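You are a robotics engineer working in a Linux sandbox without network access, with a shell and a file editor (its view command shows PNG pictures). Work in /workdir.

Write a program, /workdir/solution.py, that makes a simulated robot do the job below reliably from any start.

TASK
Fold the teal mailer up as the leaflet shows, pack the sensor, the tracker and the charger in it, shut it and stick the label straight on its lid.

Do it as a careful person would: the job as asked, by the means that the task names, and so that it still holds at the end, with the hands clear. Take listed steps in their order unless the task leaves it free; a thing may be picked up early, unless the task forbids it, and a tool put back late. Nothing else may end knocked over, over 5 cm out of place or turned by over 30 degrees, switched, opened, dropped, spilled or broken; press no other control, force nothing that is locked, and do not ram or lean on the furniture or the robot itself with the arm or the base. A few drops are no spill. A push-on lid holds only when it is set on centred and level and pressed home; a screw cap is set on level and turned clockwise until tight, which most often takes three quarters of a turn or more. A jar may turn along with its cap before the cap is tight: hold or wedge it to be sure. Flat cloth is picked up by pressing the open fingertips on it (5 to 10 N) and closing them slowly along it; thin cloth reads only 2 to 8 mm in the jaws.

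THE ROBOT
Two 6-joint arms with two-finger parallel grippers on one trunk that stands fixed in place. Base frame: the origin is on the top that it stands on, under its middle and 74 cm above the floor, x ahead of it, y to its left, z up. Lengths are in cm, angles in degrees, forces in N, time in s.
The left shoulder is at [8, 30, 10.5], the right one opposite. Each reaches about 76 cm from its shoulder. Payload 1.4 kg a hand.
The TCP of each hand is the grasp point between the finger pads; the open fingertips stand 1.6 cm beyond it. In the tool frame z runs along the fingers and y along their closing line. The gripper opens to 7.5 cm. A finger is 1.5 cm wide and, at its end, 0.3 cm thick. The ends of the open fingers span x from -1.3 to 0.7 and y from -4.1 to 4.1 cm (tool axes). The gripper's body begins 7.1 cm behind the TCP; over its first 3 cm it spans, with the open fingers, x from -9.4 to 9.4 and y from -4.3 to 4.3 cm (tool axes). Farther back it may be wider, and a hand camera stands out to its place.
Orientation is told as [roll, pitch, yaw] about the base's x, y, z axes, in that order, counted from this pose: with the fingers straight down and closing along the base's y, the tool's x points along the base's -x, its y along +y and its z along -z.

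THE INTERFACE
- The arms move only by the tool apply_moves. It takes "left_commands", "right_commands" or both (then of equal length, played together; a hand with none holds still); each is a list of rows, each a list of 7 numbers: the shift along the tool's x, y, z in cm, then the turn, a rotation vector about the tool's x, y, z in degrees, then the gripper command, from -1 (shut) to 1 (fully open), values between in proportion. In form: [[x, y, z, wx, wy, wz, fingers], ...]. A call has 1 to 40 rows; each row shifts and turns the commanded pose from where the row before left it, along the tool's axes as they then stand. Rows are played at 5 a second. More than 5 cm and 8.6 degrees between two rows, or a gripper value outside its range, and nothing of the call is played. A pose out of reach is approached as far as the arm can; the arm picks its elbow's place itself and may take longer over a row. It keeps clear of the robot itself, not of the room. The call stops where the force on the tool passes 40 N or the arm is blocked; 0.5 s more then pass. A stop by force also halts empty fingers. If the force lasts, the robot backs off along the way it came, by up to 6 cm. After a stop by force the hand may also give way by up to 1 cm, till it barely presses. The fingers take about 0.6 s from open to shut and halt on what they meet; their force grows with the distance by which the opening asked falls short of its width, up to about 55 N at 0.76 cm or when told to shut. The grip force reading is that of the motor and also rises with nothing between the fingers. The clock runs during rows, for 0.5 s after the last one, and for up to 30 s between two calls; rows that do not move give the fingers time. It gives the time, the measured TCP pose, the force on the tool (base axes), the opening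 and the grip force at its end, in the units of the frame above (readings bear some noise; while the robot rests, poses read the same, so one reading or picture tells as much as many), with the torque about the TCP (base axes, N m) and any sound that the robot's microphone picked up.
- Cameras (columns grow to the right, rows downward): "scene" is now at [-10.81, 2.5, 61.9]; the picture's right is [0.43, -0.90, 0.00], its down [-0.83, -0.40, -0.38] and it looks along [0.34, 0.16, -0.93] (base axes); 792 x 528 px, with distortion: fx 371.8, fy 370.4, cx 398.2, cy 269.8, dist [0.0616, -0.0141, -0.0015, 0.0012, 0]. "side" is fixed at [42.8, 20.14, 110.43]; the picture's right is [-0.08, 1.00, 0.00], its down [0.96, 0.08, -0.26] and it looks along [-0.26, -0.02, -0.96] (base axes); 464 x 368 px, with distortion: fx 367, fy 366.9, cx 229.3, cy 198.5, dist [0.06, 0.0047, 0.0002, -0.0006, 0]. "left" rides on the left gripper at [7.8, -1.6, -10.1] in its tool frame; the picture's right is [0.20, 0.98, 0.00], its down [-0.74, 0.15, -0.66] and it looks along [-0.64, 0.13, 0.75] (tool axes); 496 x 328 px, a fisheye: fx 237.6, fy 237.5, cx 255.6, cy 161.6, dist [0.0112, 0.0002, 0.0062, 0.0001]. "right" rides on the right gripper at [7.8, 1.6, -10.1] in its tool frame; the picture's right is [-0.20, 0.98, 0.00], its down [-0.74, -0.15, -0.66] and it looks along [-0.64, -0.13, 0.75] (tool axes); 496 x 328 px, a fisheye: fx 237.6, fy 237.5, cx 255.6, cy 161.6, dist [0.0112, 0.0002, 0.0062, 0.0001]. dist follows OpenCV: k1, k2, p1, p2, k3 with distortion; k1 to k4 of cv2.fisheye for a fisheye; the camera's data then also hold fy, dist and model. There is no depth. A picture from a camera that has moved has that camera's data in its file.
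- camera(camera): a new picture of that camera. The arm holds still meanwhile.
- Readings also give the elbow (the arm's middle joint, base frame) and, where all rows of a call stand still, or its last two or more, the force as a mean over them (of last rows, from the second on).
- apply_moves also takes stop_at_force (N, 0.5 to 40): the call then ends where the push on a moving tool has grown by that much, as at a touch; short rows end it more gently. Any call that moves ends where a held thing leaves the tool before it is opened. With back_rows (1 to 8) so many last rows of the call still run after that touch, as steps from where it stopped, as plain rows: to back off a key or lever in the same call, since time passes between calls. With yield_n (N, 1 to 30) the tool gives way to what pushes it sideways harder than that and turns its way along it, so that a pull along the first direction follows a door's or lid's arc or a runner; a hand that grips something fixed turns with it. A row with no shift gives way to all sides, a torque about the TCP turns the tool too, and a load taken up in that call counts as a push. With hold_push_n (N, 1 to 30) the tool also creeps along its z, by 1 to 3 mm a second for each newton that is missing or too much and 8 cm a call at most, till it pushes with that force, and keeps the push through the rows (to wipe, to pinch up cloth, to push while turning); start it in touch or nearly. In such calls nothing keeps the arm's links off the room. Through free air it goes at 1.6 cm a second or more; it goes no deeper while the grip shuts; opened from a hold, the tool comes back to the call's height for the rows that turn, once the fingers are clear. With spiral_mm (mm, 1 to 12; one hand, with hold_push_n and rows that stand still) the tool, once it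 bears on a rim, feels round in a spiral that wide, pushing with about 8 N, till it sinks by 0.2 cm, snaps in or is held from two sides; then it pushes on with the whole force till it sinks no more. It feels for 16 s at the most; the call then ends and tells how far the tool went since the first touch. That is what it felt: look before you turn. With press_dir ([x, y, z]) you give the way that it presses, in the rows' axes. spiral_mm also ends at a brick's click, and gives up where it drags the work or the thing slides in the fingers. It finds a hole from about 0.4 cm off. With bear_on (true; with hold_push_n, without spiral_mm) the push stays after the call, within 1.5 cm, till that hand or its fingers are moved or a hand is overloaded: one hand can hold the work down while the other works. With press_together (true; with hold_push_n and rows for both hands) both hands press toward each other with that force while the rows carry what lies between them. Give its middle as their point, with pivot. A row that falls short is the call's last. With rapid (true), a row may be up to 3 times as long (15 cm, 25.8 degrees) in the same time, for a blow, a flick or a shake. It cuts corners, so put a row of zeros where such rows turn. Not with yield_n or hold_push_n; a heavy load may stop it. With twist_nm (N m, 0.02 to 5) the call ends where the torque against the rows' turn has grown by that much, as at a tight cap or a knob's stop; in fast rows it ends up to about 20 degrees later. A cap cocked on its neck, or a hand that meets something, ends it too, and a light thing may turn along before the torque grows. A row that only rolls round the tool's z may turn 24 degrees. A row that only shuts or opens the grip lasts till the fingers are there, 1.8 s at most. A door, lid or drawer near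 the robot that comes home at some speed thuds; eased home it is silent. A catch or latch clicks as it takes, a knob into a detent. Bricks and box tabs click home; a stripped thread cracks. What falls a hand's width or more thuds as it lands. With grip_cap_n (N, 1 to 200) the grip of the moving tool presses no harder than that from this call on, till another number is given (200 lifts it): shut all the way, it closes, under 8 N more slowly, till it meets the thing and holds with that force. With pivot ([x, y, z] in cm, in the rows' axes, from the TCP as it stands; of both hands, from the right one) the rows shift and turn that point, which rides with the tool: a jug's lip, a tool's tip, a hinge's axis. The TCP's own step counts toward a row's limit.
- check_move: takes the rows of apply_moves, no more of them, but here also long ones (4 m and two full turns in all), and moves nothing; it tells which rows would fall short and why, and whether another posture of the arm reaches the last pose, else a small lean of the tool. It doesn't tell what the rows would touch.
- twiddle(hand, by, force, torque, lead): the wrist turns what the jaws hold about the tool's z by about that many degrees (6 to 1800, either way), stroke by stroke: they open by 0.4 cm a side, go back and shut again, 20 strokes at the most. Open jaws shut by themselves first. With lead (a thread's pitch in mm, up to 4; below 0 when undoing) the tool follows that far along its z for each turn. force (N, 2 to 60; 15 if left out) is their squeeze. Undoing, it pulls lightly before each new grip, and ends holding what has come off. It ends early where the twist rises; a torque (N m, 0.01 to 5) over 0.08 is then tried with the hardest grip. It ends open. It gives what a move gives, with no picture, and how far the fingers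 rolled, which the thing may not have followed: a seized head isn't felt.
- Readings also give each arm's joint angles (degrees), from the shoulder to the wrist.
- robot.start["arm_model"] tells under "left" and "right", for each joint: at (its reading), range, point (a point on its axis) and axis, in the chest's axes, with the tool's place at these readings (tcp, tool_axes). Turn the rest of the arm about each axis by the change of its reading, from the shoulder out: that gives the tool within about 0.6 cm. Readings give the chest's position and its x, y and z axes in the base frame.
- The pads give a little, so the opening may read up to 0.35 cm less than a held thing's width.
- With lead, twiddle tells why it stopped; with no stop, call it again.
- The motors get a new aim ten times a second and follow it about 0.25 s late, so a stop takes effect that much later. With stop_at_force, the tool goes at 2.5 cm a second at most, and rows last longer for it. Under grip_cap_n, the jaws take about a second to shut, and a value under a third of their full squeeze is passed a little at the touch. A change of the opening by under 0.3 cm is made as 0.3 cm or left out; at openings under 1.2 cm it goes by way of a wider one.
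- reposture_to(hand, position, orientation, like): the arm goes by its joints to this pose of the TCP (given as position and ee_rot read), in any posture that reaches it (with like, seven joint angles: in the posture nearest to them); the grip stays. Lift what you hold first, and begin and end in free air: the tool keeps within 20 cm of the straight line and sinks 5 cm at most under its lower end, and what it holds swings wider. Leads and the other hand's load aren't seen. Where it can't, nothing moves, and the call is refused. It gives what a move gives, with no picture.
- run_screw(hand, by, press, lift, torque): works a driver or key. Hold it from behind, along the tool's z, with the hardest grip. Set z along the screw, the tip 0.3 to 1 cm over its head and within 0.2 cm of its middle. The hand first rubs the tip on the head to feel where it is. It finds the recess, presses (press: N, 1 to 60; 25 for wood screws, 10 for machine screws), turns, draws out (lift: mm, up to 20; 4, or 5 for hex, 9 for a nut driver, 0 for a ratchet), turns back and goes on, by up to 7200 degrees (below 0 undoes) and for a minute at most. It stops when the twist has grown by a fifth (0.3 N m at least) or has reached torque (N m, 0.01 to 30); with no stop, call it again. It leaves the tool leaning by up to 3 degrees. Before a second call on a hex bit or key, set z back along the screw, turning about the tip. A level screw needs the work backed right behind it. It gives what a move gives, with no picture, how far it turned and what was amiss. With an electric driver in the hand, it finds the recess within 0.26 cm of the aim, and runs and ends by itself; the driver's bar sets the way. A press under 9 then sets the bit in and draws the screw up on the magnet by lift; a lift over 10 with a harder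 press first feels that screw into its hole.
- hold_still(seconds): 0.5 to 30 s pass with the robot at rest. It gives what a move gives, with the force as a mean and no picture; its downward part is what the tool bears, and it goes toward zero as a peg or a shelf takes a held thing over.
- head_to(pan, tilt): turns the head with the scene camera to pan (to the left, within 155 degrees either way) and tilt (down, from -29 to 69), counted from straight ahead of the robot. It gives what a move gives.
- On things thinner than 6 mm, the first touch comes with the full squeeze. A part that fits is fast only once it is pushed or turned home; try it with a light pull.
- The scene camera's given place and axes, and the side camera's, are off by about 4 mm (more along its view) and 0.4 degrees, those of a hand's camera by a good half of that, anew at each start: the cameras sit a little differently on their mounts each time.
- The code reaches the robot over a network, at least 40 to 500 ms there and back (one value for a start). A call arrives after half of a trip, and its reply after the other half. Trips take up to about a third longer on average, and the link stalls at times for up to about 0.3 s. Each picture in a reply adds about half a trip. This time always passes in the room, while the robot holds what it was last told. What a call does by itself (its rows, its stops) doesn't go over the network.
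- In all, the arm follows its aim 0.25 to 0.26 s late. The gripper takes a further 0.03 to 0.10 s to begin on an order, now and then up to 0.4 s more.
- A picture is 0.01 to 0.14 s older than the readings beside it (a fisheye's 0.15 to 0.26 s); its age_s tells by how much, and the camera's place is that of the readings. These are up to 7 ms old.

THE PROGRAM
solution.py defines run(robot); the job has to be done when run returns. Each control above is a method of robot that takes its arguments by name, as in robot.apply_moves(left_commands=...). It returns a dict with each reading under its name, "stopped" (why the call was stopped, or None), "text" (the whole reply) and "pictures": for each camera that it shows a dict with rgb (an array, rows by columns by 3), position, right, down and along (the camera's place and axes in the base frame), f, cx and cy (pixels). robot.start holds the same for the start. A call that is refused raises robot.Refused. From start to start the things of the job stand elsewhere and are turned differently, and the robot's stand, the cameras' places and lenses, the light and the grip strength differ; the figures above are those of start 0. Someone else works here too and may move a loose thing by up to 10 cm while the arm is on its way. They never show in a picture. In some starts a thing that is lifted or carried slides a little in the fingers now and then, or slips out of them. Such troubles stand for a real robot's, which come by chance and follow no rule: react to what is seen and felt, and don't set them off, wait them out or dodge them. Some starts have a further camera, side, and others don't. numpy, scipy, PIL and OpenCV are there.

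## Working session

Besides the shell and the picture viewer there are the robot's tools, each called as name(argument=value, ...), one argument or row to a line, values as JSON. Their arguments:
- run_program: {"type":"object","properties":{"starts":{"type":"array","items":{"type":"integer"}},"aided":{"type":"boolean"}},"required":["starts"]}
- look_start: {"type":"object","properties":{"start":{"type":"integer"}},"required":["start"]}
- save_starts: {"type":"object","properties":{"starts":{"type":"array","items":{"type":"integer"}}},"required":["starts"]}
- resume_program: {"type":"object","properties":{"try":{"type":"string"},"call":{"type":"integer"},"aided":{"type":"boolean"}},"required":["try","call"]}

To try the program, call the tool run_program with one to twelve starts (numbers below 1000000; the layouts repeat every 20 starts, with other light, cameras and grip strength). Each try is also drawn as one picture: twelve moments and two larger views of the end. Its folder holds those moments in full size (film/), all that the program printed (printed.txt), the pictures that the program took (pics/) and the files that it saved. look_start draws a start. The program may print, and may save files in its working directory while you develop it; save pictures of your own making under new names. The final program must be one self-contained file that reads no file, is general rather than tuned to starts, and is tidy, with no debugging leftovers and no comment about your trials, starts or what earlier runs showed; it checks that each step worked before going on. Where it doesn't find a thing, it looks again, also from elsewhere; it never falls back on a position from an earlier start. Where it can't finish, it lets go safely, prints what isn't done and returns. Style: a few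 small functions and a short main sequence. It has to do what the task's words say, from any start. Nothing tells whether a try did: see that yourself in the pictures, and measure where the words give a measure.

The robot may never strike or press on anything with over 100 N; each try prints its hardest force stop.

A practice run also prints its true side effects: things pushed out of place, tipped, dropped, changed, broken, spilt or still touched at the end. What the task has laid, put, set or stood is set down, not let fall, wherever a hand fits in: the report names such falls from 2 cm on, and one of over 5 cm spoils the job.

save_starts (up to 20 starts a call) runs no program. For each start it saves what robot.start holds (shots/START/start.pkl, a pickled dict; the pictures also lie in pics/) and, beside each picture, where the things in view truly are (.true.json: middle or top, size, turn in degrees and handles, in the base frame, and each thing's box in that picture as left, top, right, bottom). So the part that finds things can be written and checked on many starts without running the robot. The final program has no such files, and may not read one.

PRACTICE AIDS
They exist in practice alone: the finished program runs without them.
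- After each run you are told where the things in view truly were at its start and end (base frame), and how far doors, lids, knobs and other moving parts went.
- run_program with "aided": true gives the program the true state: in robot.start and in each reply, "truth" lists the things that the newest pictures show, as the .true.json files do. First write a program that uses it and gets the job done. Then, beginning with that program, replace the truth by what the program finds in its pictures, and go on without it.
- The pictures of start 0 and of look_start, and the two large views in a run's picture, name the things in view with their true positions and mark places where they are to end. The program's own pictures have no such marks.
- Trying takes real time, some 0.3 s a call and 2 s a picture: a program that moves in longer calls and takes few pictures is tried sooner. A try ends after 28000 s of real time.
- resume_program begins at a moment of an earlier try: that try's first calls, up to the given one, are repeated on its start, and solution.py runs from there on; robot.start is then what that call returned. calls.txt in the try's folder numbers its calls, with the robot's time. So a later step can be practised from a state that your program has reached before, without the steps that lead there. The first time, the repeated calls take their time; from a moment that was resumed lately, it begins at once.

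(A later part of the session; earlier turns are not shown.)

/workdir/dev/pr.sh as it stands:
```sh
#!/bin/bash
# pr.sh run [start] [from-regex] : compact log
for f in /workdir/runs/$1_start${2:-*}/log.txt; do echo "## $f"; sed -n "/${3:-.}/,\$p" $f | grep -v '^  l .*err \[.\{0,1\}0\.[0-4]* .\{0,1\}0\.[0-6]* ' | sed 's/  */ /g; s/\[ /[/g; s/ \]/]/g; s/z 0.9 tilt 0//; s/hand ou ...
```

run_program(
  starts=[11,14,19,4,16,7,9,2],
  aided=true,
)

```text
start 11: the program ran to its end; ended at 1267 s after 585 calls; force stops 2, the hardest at 40 N; side effects: none; picture: runs/045_start11/film.png
truly, at the start (base frame, cm): teal mailer middle [25.8, 9.1, 0.2], turned 92.0 degrees; sensor middle [24.7, -21.1, 0.9], turned 88.0 degrees; teal mailer inside top [25.4, 9.1, 0.3], turned 92.0 degrees; tracker middle [13.4, -19.8, 0.9], turned 118.0 degrees; charger middle [1.3, -14.4, 0.9], turned 87.0 degrees; label middle [13.2, 53.2, 7.5], turned 119.0 degrees; teal mailer right front ear middle [34.1, 21.3, 0.2], turned to -0.0 degrees (shut 90.0, open 0.0); teal mailer right inner wall middle [25.3, 29.0, 0.2], turned to 0.0 degrees (shut 90.0, open 0.0); teal mailer right wall top middle [25.4, 25.6, 0.2], turned to 0.0 degrees (shut 90.0, open 0.0); teal mailer right outer wall middle [25.5, 22.1, 0.2], turned to -0.0 degrees (shut 90.0, open 0.0); teal mailer front wall middle [34.6, 9.3, 0.2], turned to -0.0 degrees (shut 90.0, open 0.0); teal mailer left inner wall middle [26.4, -10.8, 0.2], turned to 0.0 degrees (shut 90.0, open 0.0); teal mailer right back ear middle [16.8, 20.8, 0.2], turned to 0.0 degrees (shut 90.0, open 0.0); teal mailer left wall top middle [26.3, -7.4, 0.2], turned to 0.0 degrees (shut 90.0, open 0.0); teal mailer left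 front ear middle [34.8, -2.6, 0.2], turned to -0.0 degrees (shut 90.0, open 0.0); teal mailer left outer wall middle [26.2, -3.9, 0.2], turned to -0.0 degrees (shut 90.0, open 0.0)
truly, at the end (base frame, cm): teal mailer middle [25.7, -5.7, 0.2], turned 36.0 degrees; sensor middle [29.3, -2.4, 1.2], turned 127.0 degrees; teal mailer inside top [25.5, -5.4, 0.3], turned 36.0 degrees; charger middle [20.5, -8.6, 1.2], turned 124.0 degrees; label middle [27.2, -4.6, 6.4], turned -144.0 degrees; teal mailer left front ear middle [19.9, -13.9, 3.2], turned to 89.6 degrees (shut 90.0, open 0.0); teal mailer front wall middle [29.1, -10.3, 3.3], turned to 89.3 degrees (shut 90.0, open 0.0); teal mailer tuck flap middle [28.9, -10.1, 3.2], turned to 88.2 degrees (shut 90.0, open 0.0); teal mailer left wall top middle [18.1, -11.3, 6.5], turned to 89.0 degrees (shut 90.0, open 0.0); teal mailer left lid wing middle [18.6, -10.8, 3.9], turned to 89.1 degrees (shut 90.0, open 0.0); teal mailer left outer wall middle [17.8, -11.5, 3.3], turned to 89.6 degrees (shut 90.0, open 0.0); teal mailer left inner wall middle [18.4, -11.1, 3.4], turned to 90.3 degrees (shut 90.0, open 0.0); teal mailer lid middle [25.7, -5.7, 6.2], turned to 91.3 degrees (shut 90.0, open 0.0); label feeder middle [9.7, 51.2, 3.8], turned 119.0 degrees; teal mailer right front ear middle [35.3, -2.7, 3.2], turned to 89.5 degrees (shut 90.0, open 0.0); teal mailer right back ear middle [31.6, 2.4, 3.1], turned to 89.5 degrees (shut 90.0, open 0.0)
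truly, parts that move: teal mailer right front ear turns from 90 (shut) to 0 (open) degrees: -0 at the start, -48.6 to 158.1 on the way, 89.5 at the end; teal mailer right inner wall turns from 90 (shut) to 0 (open) degrees: 0 at the start, 0 to 101.4 on the way, 91.4 at the end; teal mailer right wall top turns from 90 (shut) to 0 (open) degrees: 0 at the start, -0.5 to 98.6 on the way, 87.9 at the end; teal mailer right outer wall turns from 90 (shut) to 0 (open) degrees: -0 at the start, -4 to 90.5 on the way, 89.6 at the end; teal mailer front wall turns from 90 (shut) to 0 (open) degrees: -0 at the start, -0.8 to 152.1 on the way, 89.3 at the end; teal mailer left inner wall turns from 90 (shut) to 0 (open) degrees: 0 at the start, 0 to 97.7 on the way, 90.3 at the end; teal mailer right back ear turns from 90 (shut) to 0 (open) degrees: 0 at the start, -76.5 to 155.3 on the way, 89.5 at the end; teal mailer left wall top turns from 90 (shut) to 0 (open) degrees: 0 at the start, -0.8 to 98.8 on the way, 89 at the end

start 14: the program ran to its end; ended at 1094 s after 523 calls; force stops 0; side effects: none; picture: runs/045_start14/film.png
truly, at the start (base frame, cm): teal mailer middle [23.5, 13.0, 0.2], turned 101.0 degrees; sensor middle [26.9, -18.1, 0.9], turned 127.0 degrees; teal mailer inside top [23.1, 12.9, 0.3], turned 101.0 degrees; tracker middle [17.2, -13.2, 0.9], turned 103.0 degrees; charger middle [7.6, -14.6, 0.9], turned 119.0 degrees; label middle [3.7, 45.2, 7.5], turned 58.0 degrees; teal mailer right front ear middle [29.7, 26.4, 0.2], turned to -0.0 degrees (shut 90.0, open 0.0); teal mailer front wall middle [32.1, 14.7, 0.2], turned to 0.0 degrees (shut 90.0, open 0.0); teal mailer right outer wall middle [21.0,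 25.8, 0.2], turned to -0.0 degrees (shut 90.0, open 0.0); teal mailer right wall top middle [20.3, 29.2, 0.2], turned to 0.0 degrees (shut 90.0, open 0.0); teal mailer right inner wall middle [19.7, 32.6, 0.2], turned to 0.0 degrees (shut 90.0, open 0.0); teal mailer left inner wall middle [27.2, -6.5, 0.2], turned to 0.0 degrees (shut 90.0, open 0.0); teal mailer left front ear middle [34.2, 2.9, 0.2], turned to -0.0 degrees (shut 90.0, open 0.0); teal mailer right back ear middle [12.7, 23.1, 0.2], turned to 0.0 degrees (shut 90.0, open 0.0); teal mailer left wall top middle [26.6, -3.2, 0.2], turned to 0.0 degrees (shut 90.0, open 0.0); teal mailer back wall middle [14.8, 11.3, 0.2], turned to -0.0 degrees (shut 90.0, open 0.0)
truly, at the end (base frame, cm): teal mailer middle [25.8, -5.3, 0.2], turned 5.0 degrees; sensor middle [30.7, -4.2, 1.2], turned -85.0 degrees; teal mailer inside top [25.8, -4.9, 0.3], turned 5.0 degrees; charger middle [20.2, -4.7, 1.2], turned 95.0 degrees; label middle [27.7, -5.5, 6.4], turned -169.0 degrees; teal mailer front wall middle [26.3, -11.0, 3.3], turned to 89.4 degrees (shut 90.0, open 0.0); teal mailer tuck flap middle [26.3, -10.7, 3.2], turned to 88.2 degrees (shut 90.0, open 0.0); teal mailer right front ear middle [35.5, -7.6, 3.2], turned to 89.5 degrees (shut 90.0, open 0.0); teal mailer lid middle [25.8, -5.2, 6.2], turned to 91.4 degrees (shut 90.0, open 0.0); teal mailer right wall top middle [35.3, -4.5, 6.5], turned to 88.2 degrees (shut 90.0, open 0.0); teal mailer right lid wing middle [34.4, -4.4, 3.9], turned to 90.6 degrees (shut 90.0, open 0.0); teal mailer left front ear middle [16.6, -9.3, 3.2], turned to 89.5 degrees (shut 90.0, open 0.0); teal mailer right inner wall middle [34.9, -4.5, 3.4], turned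 to 91.1 degrees (shut 90.0, open 0.0); teal mailer right outer wall middle [35.6, -4.4, 3.3], turned to 89.6 degrees (shut 90.0, open 0.0); teal mailer left wall top middle [16.3, -6.1, 6.5], turned to 82.7 degrees (shut 90.0, open 0.0); teal mailer left lid wing middle [17.1, -5.9, 3.9], turned to 89.1 degrees (shut 90.0, open 0.0)
truly, parts that move: teal mailer right front ear turns from 90 (shut) to 0 (open) degrees: -0 at the start, -49.2 to 160 on the way, 89.5 at the end; teal mailer front wall turns from 90 (shut) to 0 (open) degrees: 0 at the start, 0 to 152.3 on the way, 89.4 at the end; teal mailer right outer wall turns from 90 (shut) to 0 (open) degrees: -0 at the start, -1.4 to 90.5 on the way, 89.6 at the end; teal mailer right wall top turns from 90 (shut) to 0 (open) degrees: 0 at the start, -1 to 98.8 on the way, 88.2 at the end; teal mailer right inner wall turns from 90 (shut) to 0 (open) degrees: 0 at the start, 0 to 95.1 on the way, 91.1 at the end; teal mailer left inner wall turns from 90 (shut) to 0 (open) degrees: 0 at the start, -0.1 to 112.8 on the way, 96.6 at the end; teal mailer left front ear turns from 90 (shut) to 0 (open) degrees: -0 at the start, -49.2 to 157.8 on the way, 89.5 at the end; teal mailer right back ear turns from 90 (shut) to 0 (open) degrees: 0 at the start, -76.5 to 154.1 on the way, 89.5 at the end

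start 19: the program ran to its end; ended at 1336 s after 527 calls; force stops 0; side effects: none; picture: runs/045_start19/film.png
truly, at the start (base frame, cm): teal mailer middle [21.4, 17.8, 0.2], turned 63.0 degrees; sensor middle [22.4, -6.0, 0.9], turned 99.0 degrees; teal mailer inside top [21.0, 17.9, 0.3], turned 63.0 degrees; tracker middle [24.0, -15.1, 0.9], turned 115.0 degrees; charger middle [7.7, -10.0, 0.9], turned 86.0 degrees; label middle [8.6, 51.9, 7.5], turned 65.0 degrees; teal mailer right front ear middle [34.5, 24.6, 0.2], turned to -0.0 degrees (shut 90.0, open 0.0); teal mailer right inner wall middle [30.4, 35.5, 0.2], turned to 0.0 degrees (shut 90.0, open 0.0); teal mailer right wall top middle [28.8, 32.5, 0.2], turned to 0.0 degrees (shut 90.0, open 0.0); teal mailer right outer wall middle [27.2, 29.4, 0.2], turned to -0.0 degrees (shut 90.0, open 0.0); teal mailer front wall middle [29.2, 13.8, 0.2], turned to 0.0 degrees (shut 90.0, open 0.0); teal mailer right back ear middle [19.1, 32.4, 0.2], turned to 0.0 degrees (shut 90.0, open 0.0); teal mailer back wall middle [13.5, 21.7, 0.2], turned to -0.0 degrees (shut 90.0, open 0.0); teal mailer right lid wing middle [10.8, 35.5, 0.2], turned to 0.0 degrees (shut 90.0, open 0.0); teal mailer left front ear middle [23.7, 3.2, 0.2], turned to -0.0 degrees (shut 90.0, open 0.0); teal mailer left outer wall middle [15.5, 6.2, 0.2], turned to -0.0 degrees (shut 90.0, open 0.0)
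truly, at the end (base frame, cm): teal mailer middle [26.0, -5.8, 0.2], turned 34.0 degrees; sensor middle [29.3, -2.6, 1.2], turned -57.0 degrees; teal mailer inside top [25.7, -5.5, 0.3], turned 34.0 degrees; tracker middle [24.9, -5.9, 1.2], turned 124.0 degrees; label middle [8.6, 51.9, 7.5], turned 65.0 degrees; teal mailer front wall middle [29.2, -10.5, 3.3], turned to 89.4 degrees (shut 90.0, open 0.0); teal mailer left front ear middle [19.9, -13.8, 3.2], turned to 89.5 degrees (shut 90.0, open 0.0); teal mailer tuck flap middle [29.0, -10.2, 3.2], turned to 88.1 degrees (shut 90.0, open 0.0); teal mailer left wall top middle [18.1, -11.2, 6.5], turned to 87.9 degrees (shut 90.0, open 0.0); teal mailer left lid wing middle [18.7, -10.6, 3.9], turned to 89.2 degrees (shut 90.0, open 0.0); teal mailer left outer wall middle [17.8, -11.4, 3.3], turned to 89.6 degrees (shut 90.0, open 0.0); teal mailer left inner wall middle [18.4, -11.0, 3.4], turned to 91.4 degrees (shut 90.0, open 0.0); teal mailer lid middle [25.9, -5.7, 6.2], turned to 91.5 degrees (shut 90.0, open 0.0); teal mailer left back ear middle [16.4, -8.6, 3.1], turned to 89.5 degrees (shut 90.0, open 0.0); teal mailer right front ear middle [35.6, -3.0, 3.2], turned to 89.5 degrees (shut 90.0, open 0.0); teal mailer right back ear middle [32.1, 2.1, 3.1], turned to 89.5 degrees (shut 90.0, open 0.0)
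truly, parts that move: teal mailer right front ear turns from 90 (shut) to 0 (open) degrees: -0 at the start, -34.3 to 157.4 on the way, 89.5 at the end; teal mailer right inner wall turns from 90 (shut) to 0 (open) degrees: 0 at the start, 0 to 110.6 on the way, 90.4 at the end; teal mailer right wall top turns from 90 (shut) to 0 (open) degrees: 0 at the start, 0 to 99 on the way, 89 at the end; teal mailer right outer wall turns from 90 (shut) to 0 (open) degrees: -0 at the start, -3.3 to 90.5 on the way, 89.6 at the end; teal mailer front wall turns from 90 (shut) to 0 (open) degrees: 0 at the start, 0 to 148.5 on the way, 89.4 at the end; teal mailer right back ear turns from 90 (shut) to 0 (open) degrees: 0 at the start, -76.5 to 155.9 on the way, 89.5 at the end; teal mailer back wall turns from 90 (shut) to 0 (open) degrees: -0 at the start, -0 to 160.5 on the way, 90.9 at the end; teal mailer right lid wing turns from 90 (shut) to 0 (open) degrees: 0 at the start, -1 to 153.5 on the way, 91.6 at the end

start 4: the program ran to its end; ended at 1277 s after 536 calls; force stops 1, the hardest at 40 N; side effects: none; picture: runs/045_start4/film.png
truly, at the start (base frame, cm): teal mailer middle [22.8, 17.2, 0.2], turned 83.0 degrees; sensor middle [26.7, -13.6, 0.9], turned 115.0 degrees; teal mailer inside top [22.4, 17.3, 0.3], turned 83.0 degrees; tracker middle [13.5, -13.5, 0.9], turned 80.0 degrees; charger middle [4.4, -9.0, 0.9], turned 90.0 degrees; label middle [-1.4, 56.8, 7.5], turned 100.0 degrees; teal mailer right front ear middle [32.9, 28.0, 0.2], turned to -0.0 degrees (shut 90.0, open 0.0); teal mailer right outer wall middle [24.4, 30.1, 0.2], turned to -0.0 degrees (shut 90.0, open 0.0); teal mailer front wall middle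 [31.5, 16.1, 0.2], turned to 0.0 degrees (shut 90.0, open 0.0); teal mailer right wall top middle [24.8, 33.6, 0.2], turned to 0.0 degrees (shut 90.0, open 0.0); teal mailer right inner wall middle [25.3, 37.0, 0.2], turned to 0.0 degrees (shut 90.0, open 0.0); teal mailer right back ear middle [15.7, 30.2, 0.2], turned to 0.0 degrees (shut 90.0, open 0.0); teal mailer left front ear middle [29.9, 4.2, 0.2], turned to -0.0 degrees (shut 90.0, open 0.0); teal mailer back wall middle [14.0, 18.3, 0.2], turned to -0.0 degrees (shut 90.0, open 0.0); teal mailer left outer wall middle [21.1, 4.3, 0.2], turned to -0.0 degrees (shut 90.0, open 0.0); teal mailer right lid wing middle [6.8, 30.4, 0.2], turned to 0.0 degrees (shut 90.0, open 0.0)
truly, at the end (base frame, cm): teal mailer middle [25.7, -5.5, 0.2], turned 34.0 degrees; sensor middle [29.2, -2.2, 1.2], turned 124.0 degrees; teal mailer inside top [25.4, -5.2, 0.3], turned 34.0 degrees; charger middle [20.3, -8.1, 1.2], turned 124.0 degrees; label middle [26.6, -4.6, 6.4], turned -147.0 degrees; teal mailer front wall middle [28.8, -10.2, 3.3], turned to 89.4 degrees (shut 90.0, open 0.0); teal mailer tuck flap middle [28.7, -10.0, 3.2], turned to 88.2 degrees (shut 90.0, open 0.0); teal mailer left front ear middle [19.5, -13.5, 3.2], turned to 89.5 degrees (shut 90.0, open 0.0); teal mailer left wall top middle [17.8, -10.8, 6.5], turned to 88.0 degrees (shut 90.0, open 0.0); teal mailer left lid wing middle [18.4, -10.3, 3.9], turned to 89.1 degrees (shut 90.0, open 0.0); teal mailer left inner wall middle [18.1, -10.6, 3.4], turned to 91.3 degrees (shut 90.0, open 0.0); teal mailer left outer wall middle [17.5, -11.0, 3.3], turned to 89.6 degrees (shut 90.0, open 0.0); teal mailer lid middle [25.6, -5.5, 6.2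], turned to 91.4 degrees (shut 90.0, open 0.0); teal mailer left back ear middle [16.0, -8.3, 3.1], turned to 89.5 degrees (shut 90.0, open 0.0); teal mailer right front ear middle [35.3, -2.9, 3.2], turned to 89.5 degrees (shut 90.0, open 0.0); teal mailer right back ear middle [31.8, 2.3, 3.1], turned to 89.5 degrees (shut 90.0, open 0.0)
truly, parts that move: teal mailer right front ear turns from 90 (shut) to 0 (open) degrees: -0 at the start, -41.3 to 149.9 on the way, 89.5 at the end; teal mailer right outer wall turns from 90 (shut) to 0 (open) degrees: -0 at the start, -4.2 to 90.4 on the way, 89.6 at the end; teal mailer front wall turns from 90 (shut) to 0 (open) degrees: 0 at the start, 0 to 150.2 on the way, 89.4 at the end; teal mailer right wall top turns from 90 (shut) to 0 (open) degrees: 0 at the start, 0 to 98.6 on the way, 88.3 at the end; teal mailer right inner wall turns from 90 (shut) to 0 (open) degrees: 0 at the start, 0 to 93.6 on the way, 91 at the end; teal mailer right back ear turns from 90 (shut) to 0 (open) degrees: 0 at the start, -76.4 to 150.8 on the way, 89.5 at the end; teal mailer left front ear turns from 90 (shut) to 0 (open) degrees: -0 at the start, -41.3 to 157.4 on the way, 89.5 at the end; teal mailer back wall turns from 90 (shut) to 0 (open) degrees: -0 at the start, -0.1 to 160.5 on the way, 91 at the end

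start 16: the program ran to its end; ended at 650 s after 260 calls; force stops 0; side effects: none; picture: runs/045_start16/film.png
truly, at the start (base frame, cm): teal mailer middle [24.6, 16.6, 0.2], turned 85.0 degrees; sensor middle [26.8, -14.4, 0.9], turned 126.0 degrees; teal mailer inside top [24.2, 16.7, 0.3], turned 85.0 degrees; tracker middle [16.7, -15.7, 0.9], turned 87.0 degrees; charger middle [7.0, -9.6, 0.9], turned 128.0 degrees; label middle [-0.7, 49.0, 7.5], turned 57.0 degrees; teal mailer right front ear middle [34.4, 27.8, 0.2], turned to -0.0 degrees (shut 90.0, open 0.0); teal mailer right outer wall middle [25.8, 29.6, 0.2], turned to -0.0 degrees (shut 90.0, open 0.0); teal mailer right wall top middle [26.2, 33.0, 0.2], turned to 0.0 degrees (shut 90.0, open 0.0); teal mailer front wall middle [33.3, 15.8, 0.2], turned to -0.0 degrees (shut 90.0, open 0.0); teal mailer right inner wall middle [26.5, 36.5, 0.2], turned to 0.0 degrees (shut 90.0, open 0.0); teal mailer right back ear middle [17.1, 29.4, 0.2], turned to 0.0 degrees (shut 90.0, open 0.0); teal mailer left front ear middle [32.1, 3.9, 0.2], turned to -0.0 degrees (shut 90.0, open 0.0); teal mailer back wall middle [15.8, 17.5, 0.2], turned to -0.0 degrees (shut 90.0, open 0.0); teal mailer left outer wall middle [23.4, 3.7, 0.2], turned to -0.0 degrees (shut 90.0, open 0.0); teal mailer left inner wall middle [22.7, -3.2, 0.2], turned to 0.0 degrees (shut 90.0, open 0.0)
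truly, at the end (base frame, cm): teal mailer middle [33.4, 1.2, 0.2], turned 90.0 degrees; sensor middle [20.4, -31.9, 0.9], turned -81.0 degrees; teal mailer inside top [33.0, 1.2, 0.3], turned 90.0 degrees; tracker middle [29.1, -34.9, 0.9], turned -1.0 degrees; charger middle [29.3, -28.0, 0.9], turned 1.0 degrees; label middle [-0.7, 49.0, 7.5], turned 57.0 degrees; teal mailer right inner wall middle [33.5, 21.1, 0.2], turned to 0.9 degrees (shut 90.0, open 0.0); teal mailer left inner wall middle [33.3, -18.8, 0.2], turned to 0.3 degrees (shut 90.0, open 0.0); teal mailer right wall top middle [33.5, 17.6, 0.2], turned to 0.5 degrees (shut 90.0, open 0.0); teal mailer right lid wing middle [23.7, 12.2, 10.1], turned to -1.0 degrees (shut 90.0, open 0.0); teal mailer left wall top middle [33.3, -15.3, 0.2], turned to -0.6 degrees (shut 90.0, open 0.0); teal mailer right outer wall middle [33.5, 14.2, 0.2], turned to 0.1 degrees (shut 90.0, open 0.0); teal mailer right back ear middle [30.3, 10.5, 3.2], turned to 92.9 degrees (shut 90.0, open 0.0); teal mailer left lid wing middle [23.5, -9.8, 10.1], turned to -1.9 degrees (shut 90.0, open 0.0); teal mailer right front ear middle [36.6, 10.4, 3.2], turned to 94.3 degrees (shut 90.0, open 0.0); teal mailer left outer wall middle [33.3, -11.8, 0.2], turned to 0.6 degrees (shut 90.0, open 0.0)
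truly, parts that move: teal mailer right front ear turns from 90 (shut) to 0 (open) degrees: -0 at the start, -51.2 to 158.3 on the way, 94.3 at the end; teal mailer right outer wall turns from 90 (shut) to 0 (open) degrees: -0 at the start, -0.3 to 10.6 on the way, 0.1 at the end; teal mailer right wall top turns from 90 (shut) to 0 (open) degrees: 0 at the start, -1.2 to 0.5 on the way, 0.5 at the end; teal mailer front wall turns from 90 (shut) to 0 (open) degrees: -0 at the start, -0 to 152.9 on the way, 90.3 at the end; teal mailer right inner wall turns from 90 (shut) to 0 (open) degrees: 0 at the start, 0 to 1.4 on the way, 0.9 at the end; teal mailer right back ear turns from 90 (shut) to 0 (open) degrees: 0 at the start, -76.6 to 155.8 on the way, 92.9 at the end; teal mailer left front ear turns from 90 (shut) to 0 (open) degrees: -0 at the start, -51.2 to 0.1 on the way, -26 at the end; teal mailer back wall turns from 90 (shut) to 0 (open) degrees: -0 at the start, -0 to 160.5 on the way, 87.3 at the end

start 7: the program ran to its end; ended at 1230 s after 509 calls; force stops 0; side effects: none; picture: runs/045_start7/film.png
truly, at the start (base frame, cm): teal mailer middle [17.1, 16.6, 0.2], turned 87.0 degrees; sensor middle [26.5, -7.6, 0.9], turned 92.0 degrees; teal mailer inside top [16.7, 16.6, 0.3], turned 87.0 degrees; tracker middle [15.0, -15.1, 0.9], turned 79.0 degrees; charger middle [0.7, -12.3, 0.9], turned 131.0 degrees; label middle [10.2, 59.8, 7.5], turned 126.0 degrees; teal mailer right front ear middle [26.5, 28.0, 0.2], turned to -0.0 degrees (shut 90.0, open 0.0); teal mailer front wall middle [25.9, 16.0, 0.2], turned to 0.0 degrees (shut 90.0, open 0.0); teal mailer right outer wall middle [17.9, 29.5, 0.2],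 turned to -0.0 degrees (shut 90.0, open 0.0); teal mailer right wall top middle [18.1, 33.0, 0.2], turned to 0.0 degrees (shut 90.0, open 0.0); teal mailer right inner wall middle [18.3, 36.4, 0.2], turned to 0.0 degrees (shut 90.0, open 0.0); teal mailer left front ear middle [25.1, 4.1, 0.2], turned to -0.0 degrees (shut 90.0, open 0.0); teal mailer right back ear middle [9.2, 29.0, 0.2], turned to 0.0 degrees (shut 90.0, open 0.0); teal mailer back wall middle [8.3, 17.1, 0.2], turned to -0.0 degrees (shut 90.0, open 0.0); teal mailer left outer wall middle [16.4, 3.6, 0.2], turned to -0.0 degrees (shut 90.0, open 0.0); teal mailer left inner wall middle [16.0, -3.3, 0.2], turned to 0.0 degrees (shut 90.0, open 0.0)
truly, at the end (base frame, cm): teal mailer middle [25.5, -5.8, 0.2], turned 34.0 degrees; teal mailer inside top [25.3, -5.5, 0.3], turned 34.0 degrees; label middle [26.6, -4.7, 6.4], turned -145.0 degrees; teal mailer front wall middle [28.7, -10.5, 3.3], turned to 89.3 degrees (shut 90.0, open 0.0); teal mailer tuck flap middle [28.5, -10.3, 3.2], turned to 88.3 degrees (shut 90.0, open 0.0); teal mailer left wall top middle [17.6, -11.1, 6.5], turned to 89.6 degrees (shut 90.0, open 0.0); teal mailer left lid wing middle [18.2, -10.6, 3.9], turned to 89.1 degrees (shut 90.0, open 0.0); teal mailer left outer wall middle [17.3, -11.3, 3.3], turned to 89.6 degrees (shut 90.0, open 0.0); teal mailer lid middle [25.5, -5.8, 6.2], turned to 91.3 degrees (shut 90.0, open 0.0); teal mailer right wall top middle [33.4, -0.5, 6.5], turned to 80.4 degrees (shut 90.0, open 0.0); teal mailer right lid wing middle [32.6, -0.9, 3.9], turned to 90.5 degrees (shut 90.0, open 0.0); teal mailer right inner wall middle [33.1, -0.7, 3.5], turned to 98.8 degrees (shut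 90.0, open 0.0); teal mailer right outer wall middle [33.6, -0.3, 3.3], turned to 89.6 degrees (shut 90.0, open 0.0); teal mailer back wall middle [22.4, -1.2, 3.3], turned to 91.1 degrees (shut 90.0, open 0.0); label feeder middle [6.9, 57.5, 3.8], turned 125.0 degrees
truly, parts that move: teal mailer right front ear turns from 90 (shut) to 0 (open) degrees: -0 at the start, -74.2 to 159.2 on the way, 89.5 at the end; teal mailer front wall turns from 90 (shut) to 0 (open) degrees: 0 at the start, 0 to 159.8 on the way, 89.3 at the end; teal mailer right outer wall turns from 90 (shut) to 0 (open) degrees: -0 at the start, -27.4 to 90.6 on the way, 89.6 at the end; teal mailer right wall top turns from 90 (shut) to 0 (open) degrees: 0 at the start, -0.6 to 82.9 on the way, 80.4 at the end; teal mailer right inner wall turns from 90 (shut) to 0 (open) degrees: 0 at the start, 0 to 100.2 on the way, 98.8 at the end; teal mailer left front ear turns from 90 (shut) to 0 (open) degrees: -0 at the start, -74.2 to 153.7 on the way, 89.5 at the end; teal mailer right back ear turns from 90 (shut) to 0 (open) degrees: 0 at the start, -77.2 to 155.3 on the way, 89.5 at the end; teal mailer back wall turns from 90 (shut) to 0 (open) degrees: -0 at the start, -0 to 160.7 on the way, 91.1 at the end

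start 9: the program ran to its end; ended at 1006 s after 421 calls; force stops 1, the hardest at 40 N; side effects: none; picture: runs/045_start9/film.png
truly, at the start (base frame, cm): teal mailer middle [20.6, 16.5, 0.2], turned 113.0 degrees; sensor middle [27.3, -13.9, 0.9], turned 128.0 degrees; teal mailer inside top [20.3, 16.4, 0.3], turned 113.0 degrees; tracker middle [17.7, -15.9, 0.9], turned 77.0 degrees; charger middle [3.1, -14.0, 0.9], turned 117.0 degrees; label middle [16.9, 51.1, 7.5], turned 88.0 degrees; teal mailer front wall middle [28.7, 19.9, 0.2], turned to 0.0 degrees (shut 90.0, open 0.0); teal mailer right front ear middle [24.0, 30.9, 0.2], turned to -0.0 degrees (shut 90.0, open 0.0); teal mailer left front ear middle [33.2, 8.8, 0.2], turned to -0.0 degrees (shut 90.0, open 0.0); teal mailer right outer wall middle [15.6, 28.5, 0.2], turned to -0.0 degrees (shut 90.0, open 0.0); teal mailer left outer wall middle [25.6, 4.5, 0.2], turned to -0.0 degrees (shut 90.0, open 0.0); teal mailer left inner wall middle [28.3, -1.8, 0.2], turned to 0.0 degrees (shut 90.0, open 0.0); teal mailer left wall top middle [27.0, 1.3, 0.2], turned to 0.0 degrees (shut 90.0, open 0.0); teal mailer back wall middle [12.5, 13.1, 0.2], turned to -0.0 degrees (shut 90.0, open 0.0); teal mailer right back ear middle [8.0, 24.3, 0.2], turned to 0.0 degrees (shut 90.0, open 0.0); label feeder middle [12.8, 51.3, 3.8], turned 88.0 degrees
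truly, at the end (base frame, cm): teal mailer middle [26.5, 2.2, 0.2], turned 47.0 degrees; sensor middle [20.6, -31.8, 0.9], turned -81.0 degrees; teal mailer inside top [26.2, 2.4, 0.3], turned 47.0 degrees; tracker middle [29.2, -34.9, 0.9], turned -1.0 degrees; charger middle [29.6, -27.8, 0.9], turned -1.0 degrees; label middle [16.9, 51.1, 7.5], turned 88.0 degrees; teal mailer right lid wing middle [27.0, 13.5, 12.2], turned to 90.7 degrees (shut 90.0, open 0.0); teal mailer right wall top middle [33.0, 9.1, 6.5], turned to 79.3 degrees (shut 90.0, open 0.0); teal mailer right outer wall middle [33.2, 9.4, 3.3], turned to 89.7 degrees (shut 90.0, open 0.0); teal mailer right inner wall middle [32.7, 8.9, 3.5], turned to 99.9 degrees (shut 90.0, open 0.0); teal mailer tuck flap middle [18.5, 9.6, 17.2], turned to 75.7 degrees (shut 90.0, open 0.0); label feeder middle [12.8, 51.3, 3.8], turned 88.0 degrees; teal mailer lid middle [19.8, 8.4, 10.7], turned to -39.8 degrees (shut 90.0, open 0.0); teal mailer back wall middle [22.4, 6.0, 3.3], turned to 90.1 degrees (shut 90.0, open 0.0); teal mailer left wall top middle [20.1, -4.8, 6.4], turned to 91.8 degrees (shut 90.0, open 0.0); teal mailer left outer wall middle [19.8, -5.1, 3.3], turned to 89.6 degrees (shut 90.0, open 0.0)
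truly, parts that move: teal mailer front wall turns from 90 (shut) to 0 (open) degrees: 0 at the start, 0 to 154.4 on the way, 90.3 at the end; teal mailer right front ear turns from 90 (shut) to 0 (open) degrees: -0 at the start, -56.3 to 157.5 on the way, 89.5 at the end; teal mailer left front ear turns from 90 (shut) to 0 (open) degrees: -0 at the start, -29.6 to 157.4 on the way, 89.5 at the end; teal mailer right outer wall turns from 90 (shut) to 0 (open) degrees: -0 at the start, -19.6 to 90.6 on the way, 89.7 at the end; teal mailer left outer wall turns from 90 (shut) to 0 (open) degrees: -0 at the start, -27.3 to 90.4 on the way, 89.6 at the end; teal mailer left inner wall turns from 90 (shut) to 0 (open) degrees: 0 at the start, 0 to 96.3 on the way, 87.5 at the end; teal mailer left wall top turns from 90 (shut) to 0 (open) degrees: 0 at the start, -0.8 to 99.3 on the way, 91.8 at the end; teal mailer back wall turns from 90 (shut) to 0 (open) degrees: -0 at the start, -0 to 160.3 on the way, 90.1 at the end

start 2: the program ran to its end; ended at 1289 s after 535 calls; force stops 0; side effects: none; picture: runs/045_start2/film.png
truly, at the start (base frame, cm): teal mailer middle [19.9, 12.6, 0.2], turned 69.0 degrees; sensor middle [22.1, -22.8, 0.9], turned 82.0 degrees; teal mailer inside top [19.5, 12.7, 0.3], turned 69.0 degrees; tracker middle [14.3, -18.1, 0.9], turned 56.0 degrees; charger middle [1.8, -13.3, 0.9], turned 132.0 degrees; label middle [11.5, 49.9, 7.5], turned 62.0 degrees; teal mailer right front ear middle [32.3, 20.7, 0.2], turned to -0.0 degrees (shut 90.0, open 0.0); teal mailer right inner wall middle [27.0, 31.2, 0.2], turned to 0.0 degrees (shut 90.0, open 0.0); teal mailer right wall top middle [25.8, 28.0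, 0.2], turned to 0.0 degrees (shut 90.0, open 0.0); teal mailer right outer wall middle [24.5, 24.7, 0.2], turned to -0.0 degrees (shut 90.0, open 0.0); teal mailer front wall middle [28.1, 9.4, 0.2], turned to 0.0 degrees (shut 90.0, open 0.0); teal mailer right back ear middle [16.1, 26.8, 0.2], turned to 0.0 degrees (shut 90.0, open 0.0); teal mailer back wall middle [11.7, 15.7, 0.2], turned to -0.0 degrees (shut 90.0, open 0.0); teal mailer left front ear middle [23.7, -1.7, 0.2], turned to -0.0 degrees (shut 90.0, open 0.0); teal mailer right lid wing middle [7.5, 29.1, 0.2], turned to 0.0 degrees (shut 90.0, open 0.0); teal mailer left inner wall middle [12.8, -6.1, 0.2], turned to 0.0 degrees (shut 90.0, open 0.0)
truly, at the end (base frame, cm): teal mailer middle [26.0, -6.1, 0.2], turned 35.0 degrees; label middle [27.5, -5.0, 6.4], turned -145.0 degrees; teal mailer front wall middle [29.2, -10.7, 3.3], turned to 89.3 degrees (shut 90.0, open 0.0); teal mailer tuck flap middle [29.0, -10.5, 3.2], turned to 88.2 degrees (shut 90.0, open 0.0); teal mailer left wall top middle [18.1, -11.5, 6.5], turned to 86.9 degrees (shut 90.0, open 0.0); teal mailer left lid wing middle [18.7, -10.9, 3.9], turned to 89.1 degrees (shut 90.0, open 0.0); teal mailer left outer wall middle [17.9, -11.7, 3.3], turned to 89.6 degrees (shut 90.0, open 0.0); teal mailer lid middle [25.9, -6.0, 6.2], turned to 91.3 degrees (shut 90.0, open 0.0); label feeder middle [7.9, 51.8, 3.8], turned 62.0 degrees; teal mailer right wall top middle [33.8, -0.6, 6.5], turned to 86.5 degrees (shut 90.0, open 0.0); teal mailer right lid wing middle [33.0, -1.0, 3.9], turned to 90.5 degrees (shut 90.0, open 0.0); teal mailer right inner wall middle [33.5, -0.9, 3.4], turned to 92.8 degrees (shut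 90.0, open 0.0); teal mailer right outer wall middle [34.1, -0.5, 3.3], turned to 89.6 degrees (shut 90.0, open 0.0); teal mailer back wall middle [22.8, -1.5, 3.3], turned to 91.1 degrees (shut 90.0, open 0.0)
truly, parts that move: teal mailer right front ear turns from 90 (shut) to 0 (open) degrees: -0 at the start, -27.3 to 160.5 on the way, 89.5 at the end; teal mailer right inner wall turns from 90 (shut) to 0 (open) degrees: 0 at the start, 0 to 96.2 on the way, 92.8 at the end; teal mailer right wall top turns from 90 (shut) to 0 (open) degrees: 0 at the start, -0.8 to 91.1 on the way, 86.5 at the end; teal mailer right outer wall turns from 90 (shut) to 0 (open) degrees: -0 at the start, -1.3 to 90.6 on the way, 89.6 at the end; teal mailer front wall turns from 90 (shut) to 0 (open) degrees: 0 at the start, 0 to 146.3 on the way, 89.3 at the end; teal mailer right back ear turns from 90 (shut) to 0 (open) degrees: 0 at the start, -74.3 to 150.5 on the way, 89.5 at the end; teal mailer back wall turns from 90 (shut) to 0 (open) degrees: -0 at the start, -0.1 to 159.8 on the way, 91.1 at the end; teal mailer left front ear turns from 90 (shut) to 0 (open) degrees: -0 at the start, -27.3 to 158.8 on the way, 89.5 at the end
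```

```bash
cd /workdir/dev; cp ../solution.py old/sol045.py
for s in 11 14 19 4 16 7 9 2; do echo "#### $s"; ./pr.sh 045 $s | grep -E 'AGAIN|STUCK|CRASH|Starting|REFUSED|ALL DONE|force|blocked' | cut -c1-150 | awk '{if($0==p){c++;next} if(c)print "   x"c+1; c=0; p=$0; print}' | head -24; done
```

```text
#### 11
 AGAIN 2 the tracker lies in the way
 AGAIN 2 the charger lies in the way
 ! 108 201.2 stopped: stopped in row 2 (right hand): the force on the tool passed its limit at 40 N (the reading stops so far: 1, the hardest at 40 N
Starting this step again: the arm was held up (stopped in row 2 (right hand): the force on the tool passed its limit at 40 N (the readings are from af
 AGAIN 2 the front wall does not stand
 AGAIN 3 the front wall does not stand
 AGAIN 4 the front wall does not stand
 AGAIN 5 the front wall does not stand
 ! 300 668.7 stopped: stopped in row 10 (left hand): the force on the tool passed its limit at 40 N (the reading heard: click, click stops so far: 2, 
Starting this step again: the arm was held up (stopped in row 10 (left hand): the force on the tool passed its limit at 40 N (the readings are from af
 AGAIN 2 a side wall has not locked
ALL DONE
#### 14
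 AGAIN 2 the charger lies in the way
Starting this step again: the card is not between the fingers.
 AGAIN 2 the mailer could not be put in place
Starting this step again: the sensor had to be turned first.
 AGAIN 2 the sensor is not in the mailer
ALL DONE
#### 19
 AGAIN 2 the charger lies in the way
 AGAIN 2 the label is not on the lid
 AGAIN 3 the label is not on the lid
STUCK Stuck('the label is not on the lid') 527
#### 4
Starting this step again: the sensor is not in the fingers.
 AGAIN 2 the sensor lies in the way
 AGAIN 2 the charger lies in the way
 ! 144 313.5 stopped: stopped in row 10 (right hand): the force on the tool passed its limit at 40 N (the readin stops so far: 1, the hardest at 40 N
Starting this step again: the arm was held up (stopped in row 10 (right hand): the force on the tool passed its limit at 40 N (the readings are from a
 AGAIN 2 the back wall does not stand
ALL DONE
#### 16
Starting this step again: the sensor is not in the fingers.
 AGAIN 2 the sensor lies in the way
 AGAIN 2 the charger lies in the way
Starting this step again: the card is not between the fingers.
 AGAIN 2 an ear does not stay in
Starting this step again: the card is not between the fingers.
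 AGAIN 3 an ear does not stay in
Starting this step again: the card is not between the fingers.
STUCK Stuck('an ear does not stay in') 260
#### 7
 AGAIN 2 the charger lies in the way
 AGAIN 2 the blank would not slide to the table's edge
ALL DONE
#### 9
 AGAIN 2 the charger lies in the way
Starting this step again: the charger is not in the fingers.
 AGAIN 3 the charger lies in the way
 AGAIN 2 the blank would not slide to the table's edge
Starting this step again: the card is not between the fingers.
 AGAIN 2 an ear does not stay in
 ! 296 701.5 stopped: stopped in row 11 (right hand): the force on the tool passed its limit at 40 N (the readin heard: click, click stops so far: 1, 
Starting this step again: the arm was held up (stopped in row 11 (right hand): the force on the tool passed its limit at 40 N (the readings are from a
 AGAIN 2 a side wall has not locked
STUCK Stuck('the label is not to be seen') 420
#### 2
 AGAIN 2 the tracker lies in the way
 AGAIN 2 the charger lies in the way
Starting this step again: the card is not between the fingers.
 AGAIN 2 the mailer could not be put in place
ALL DONE
```

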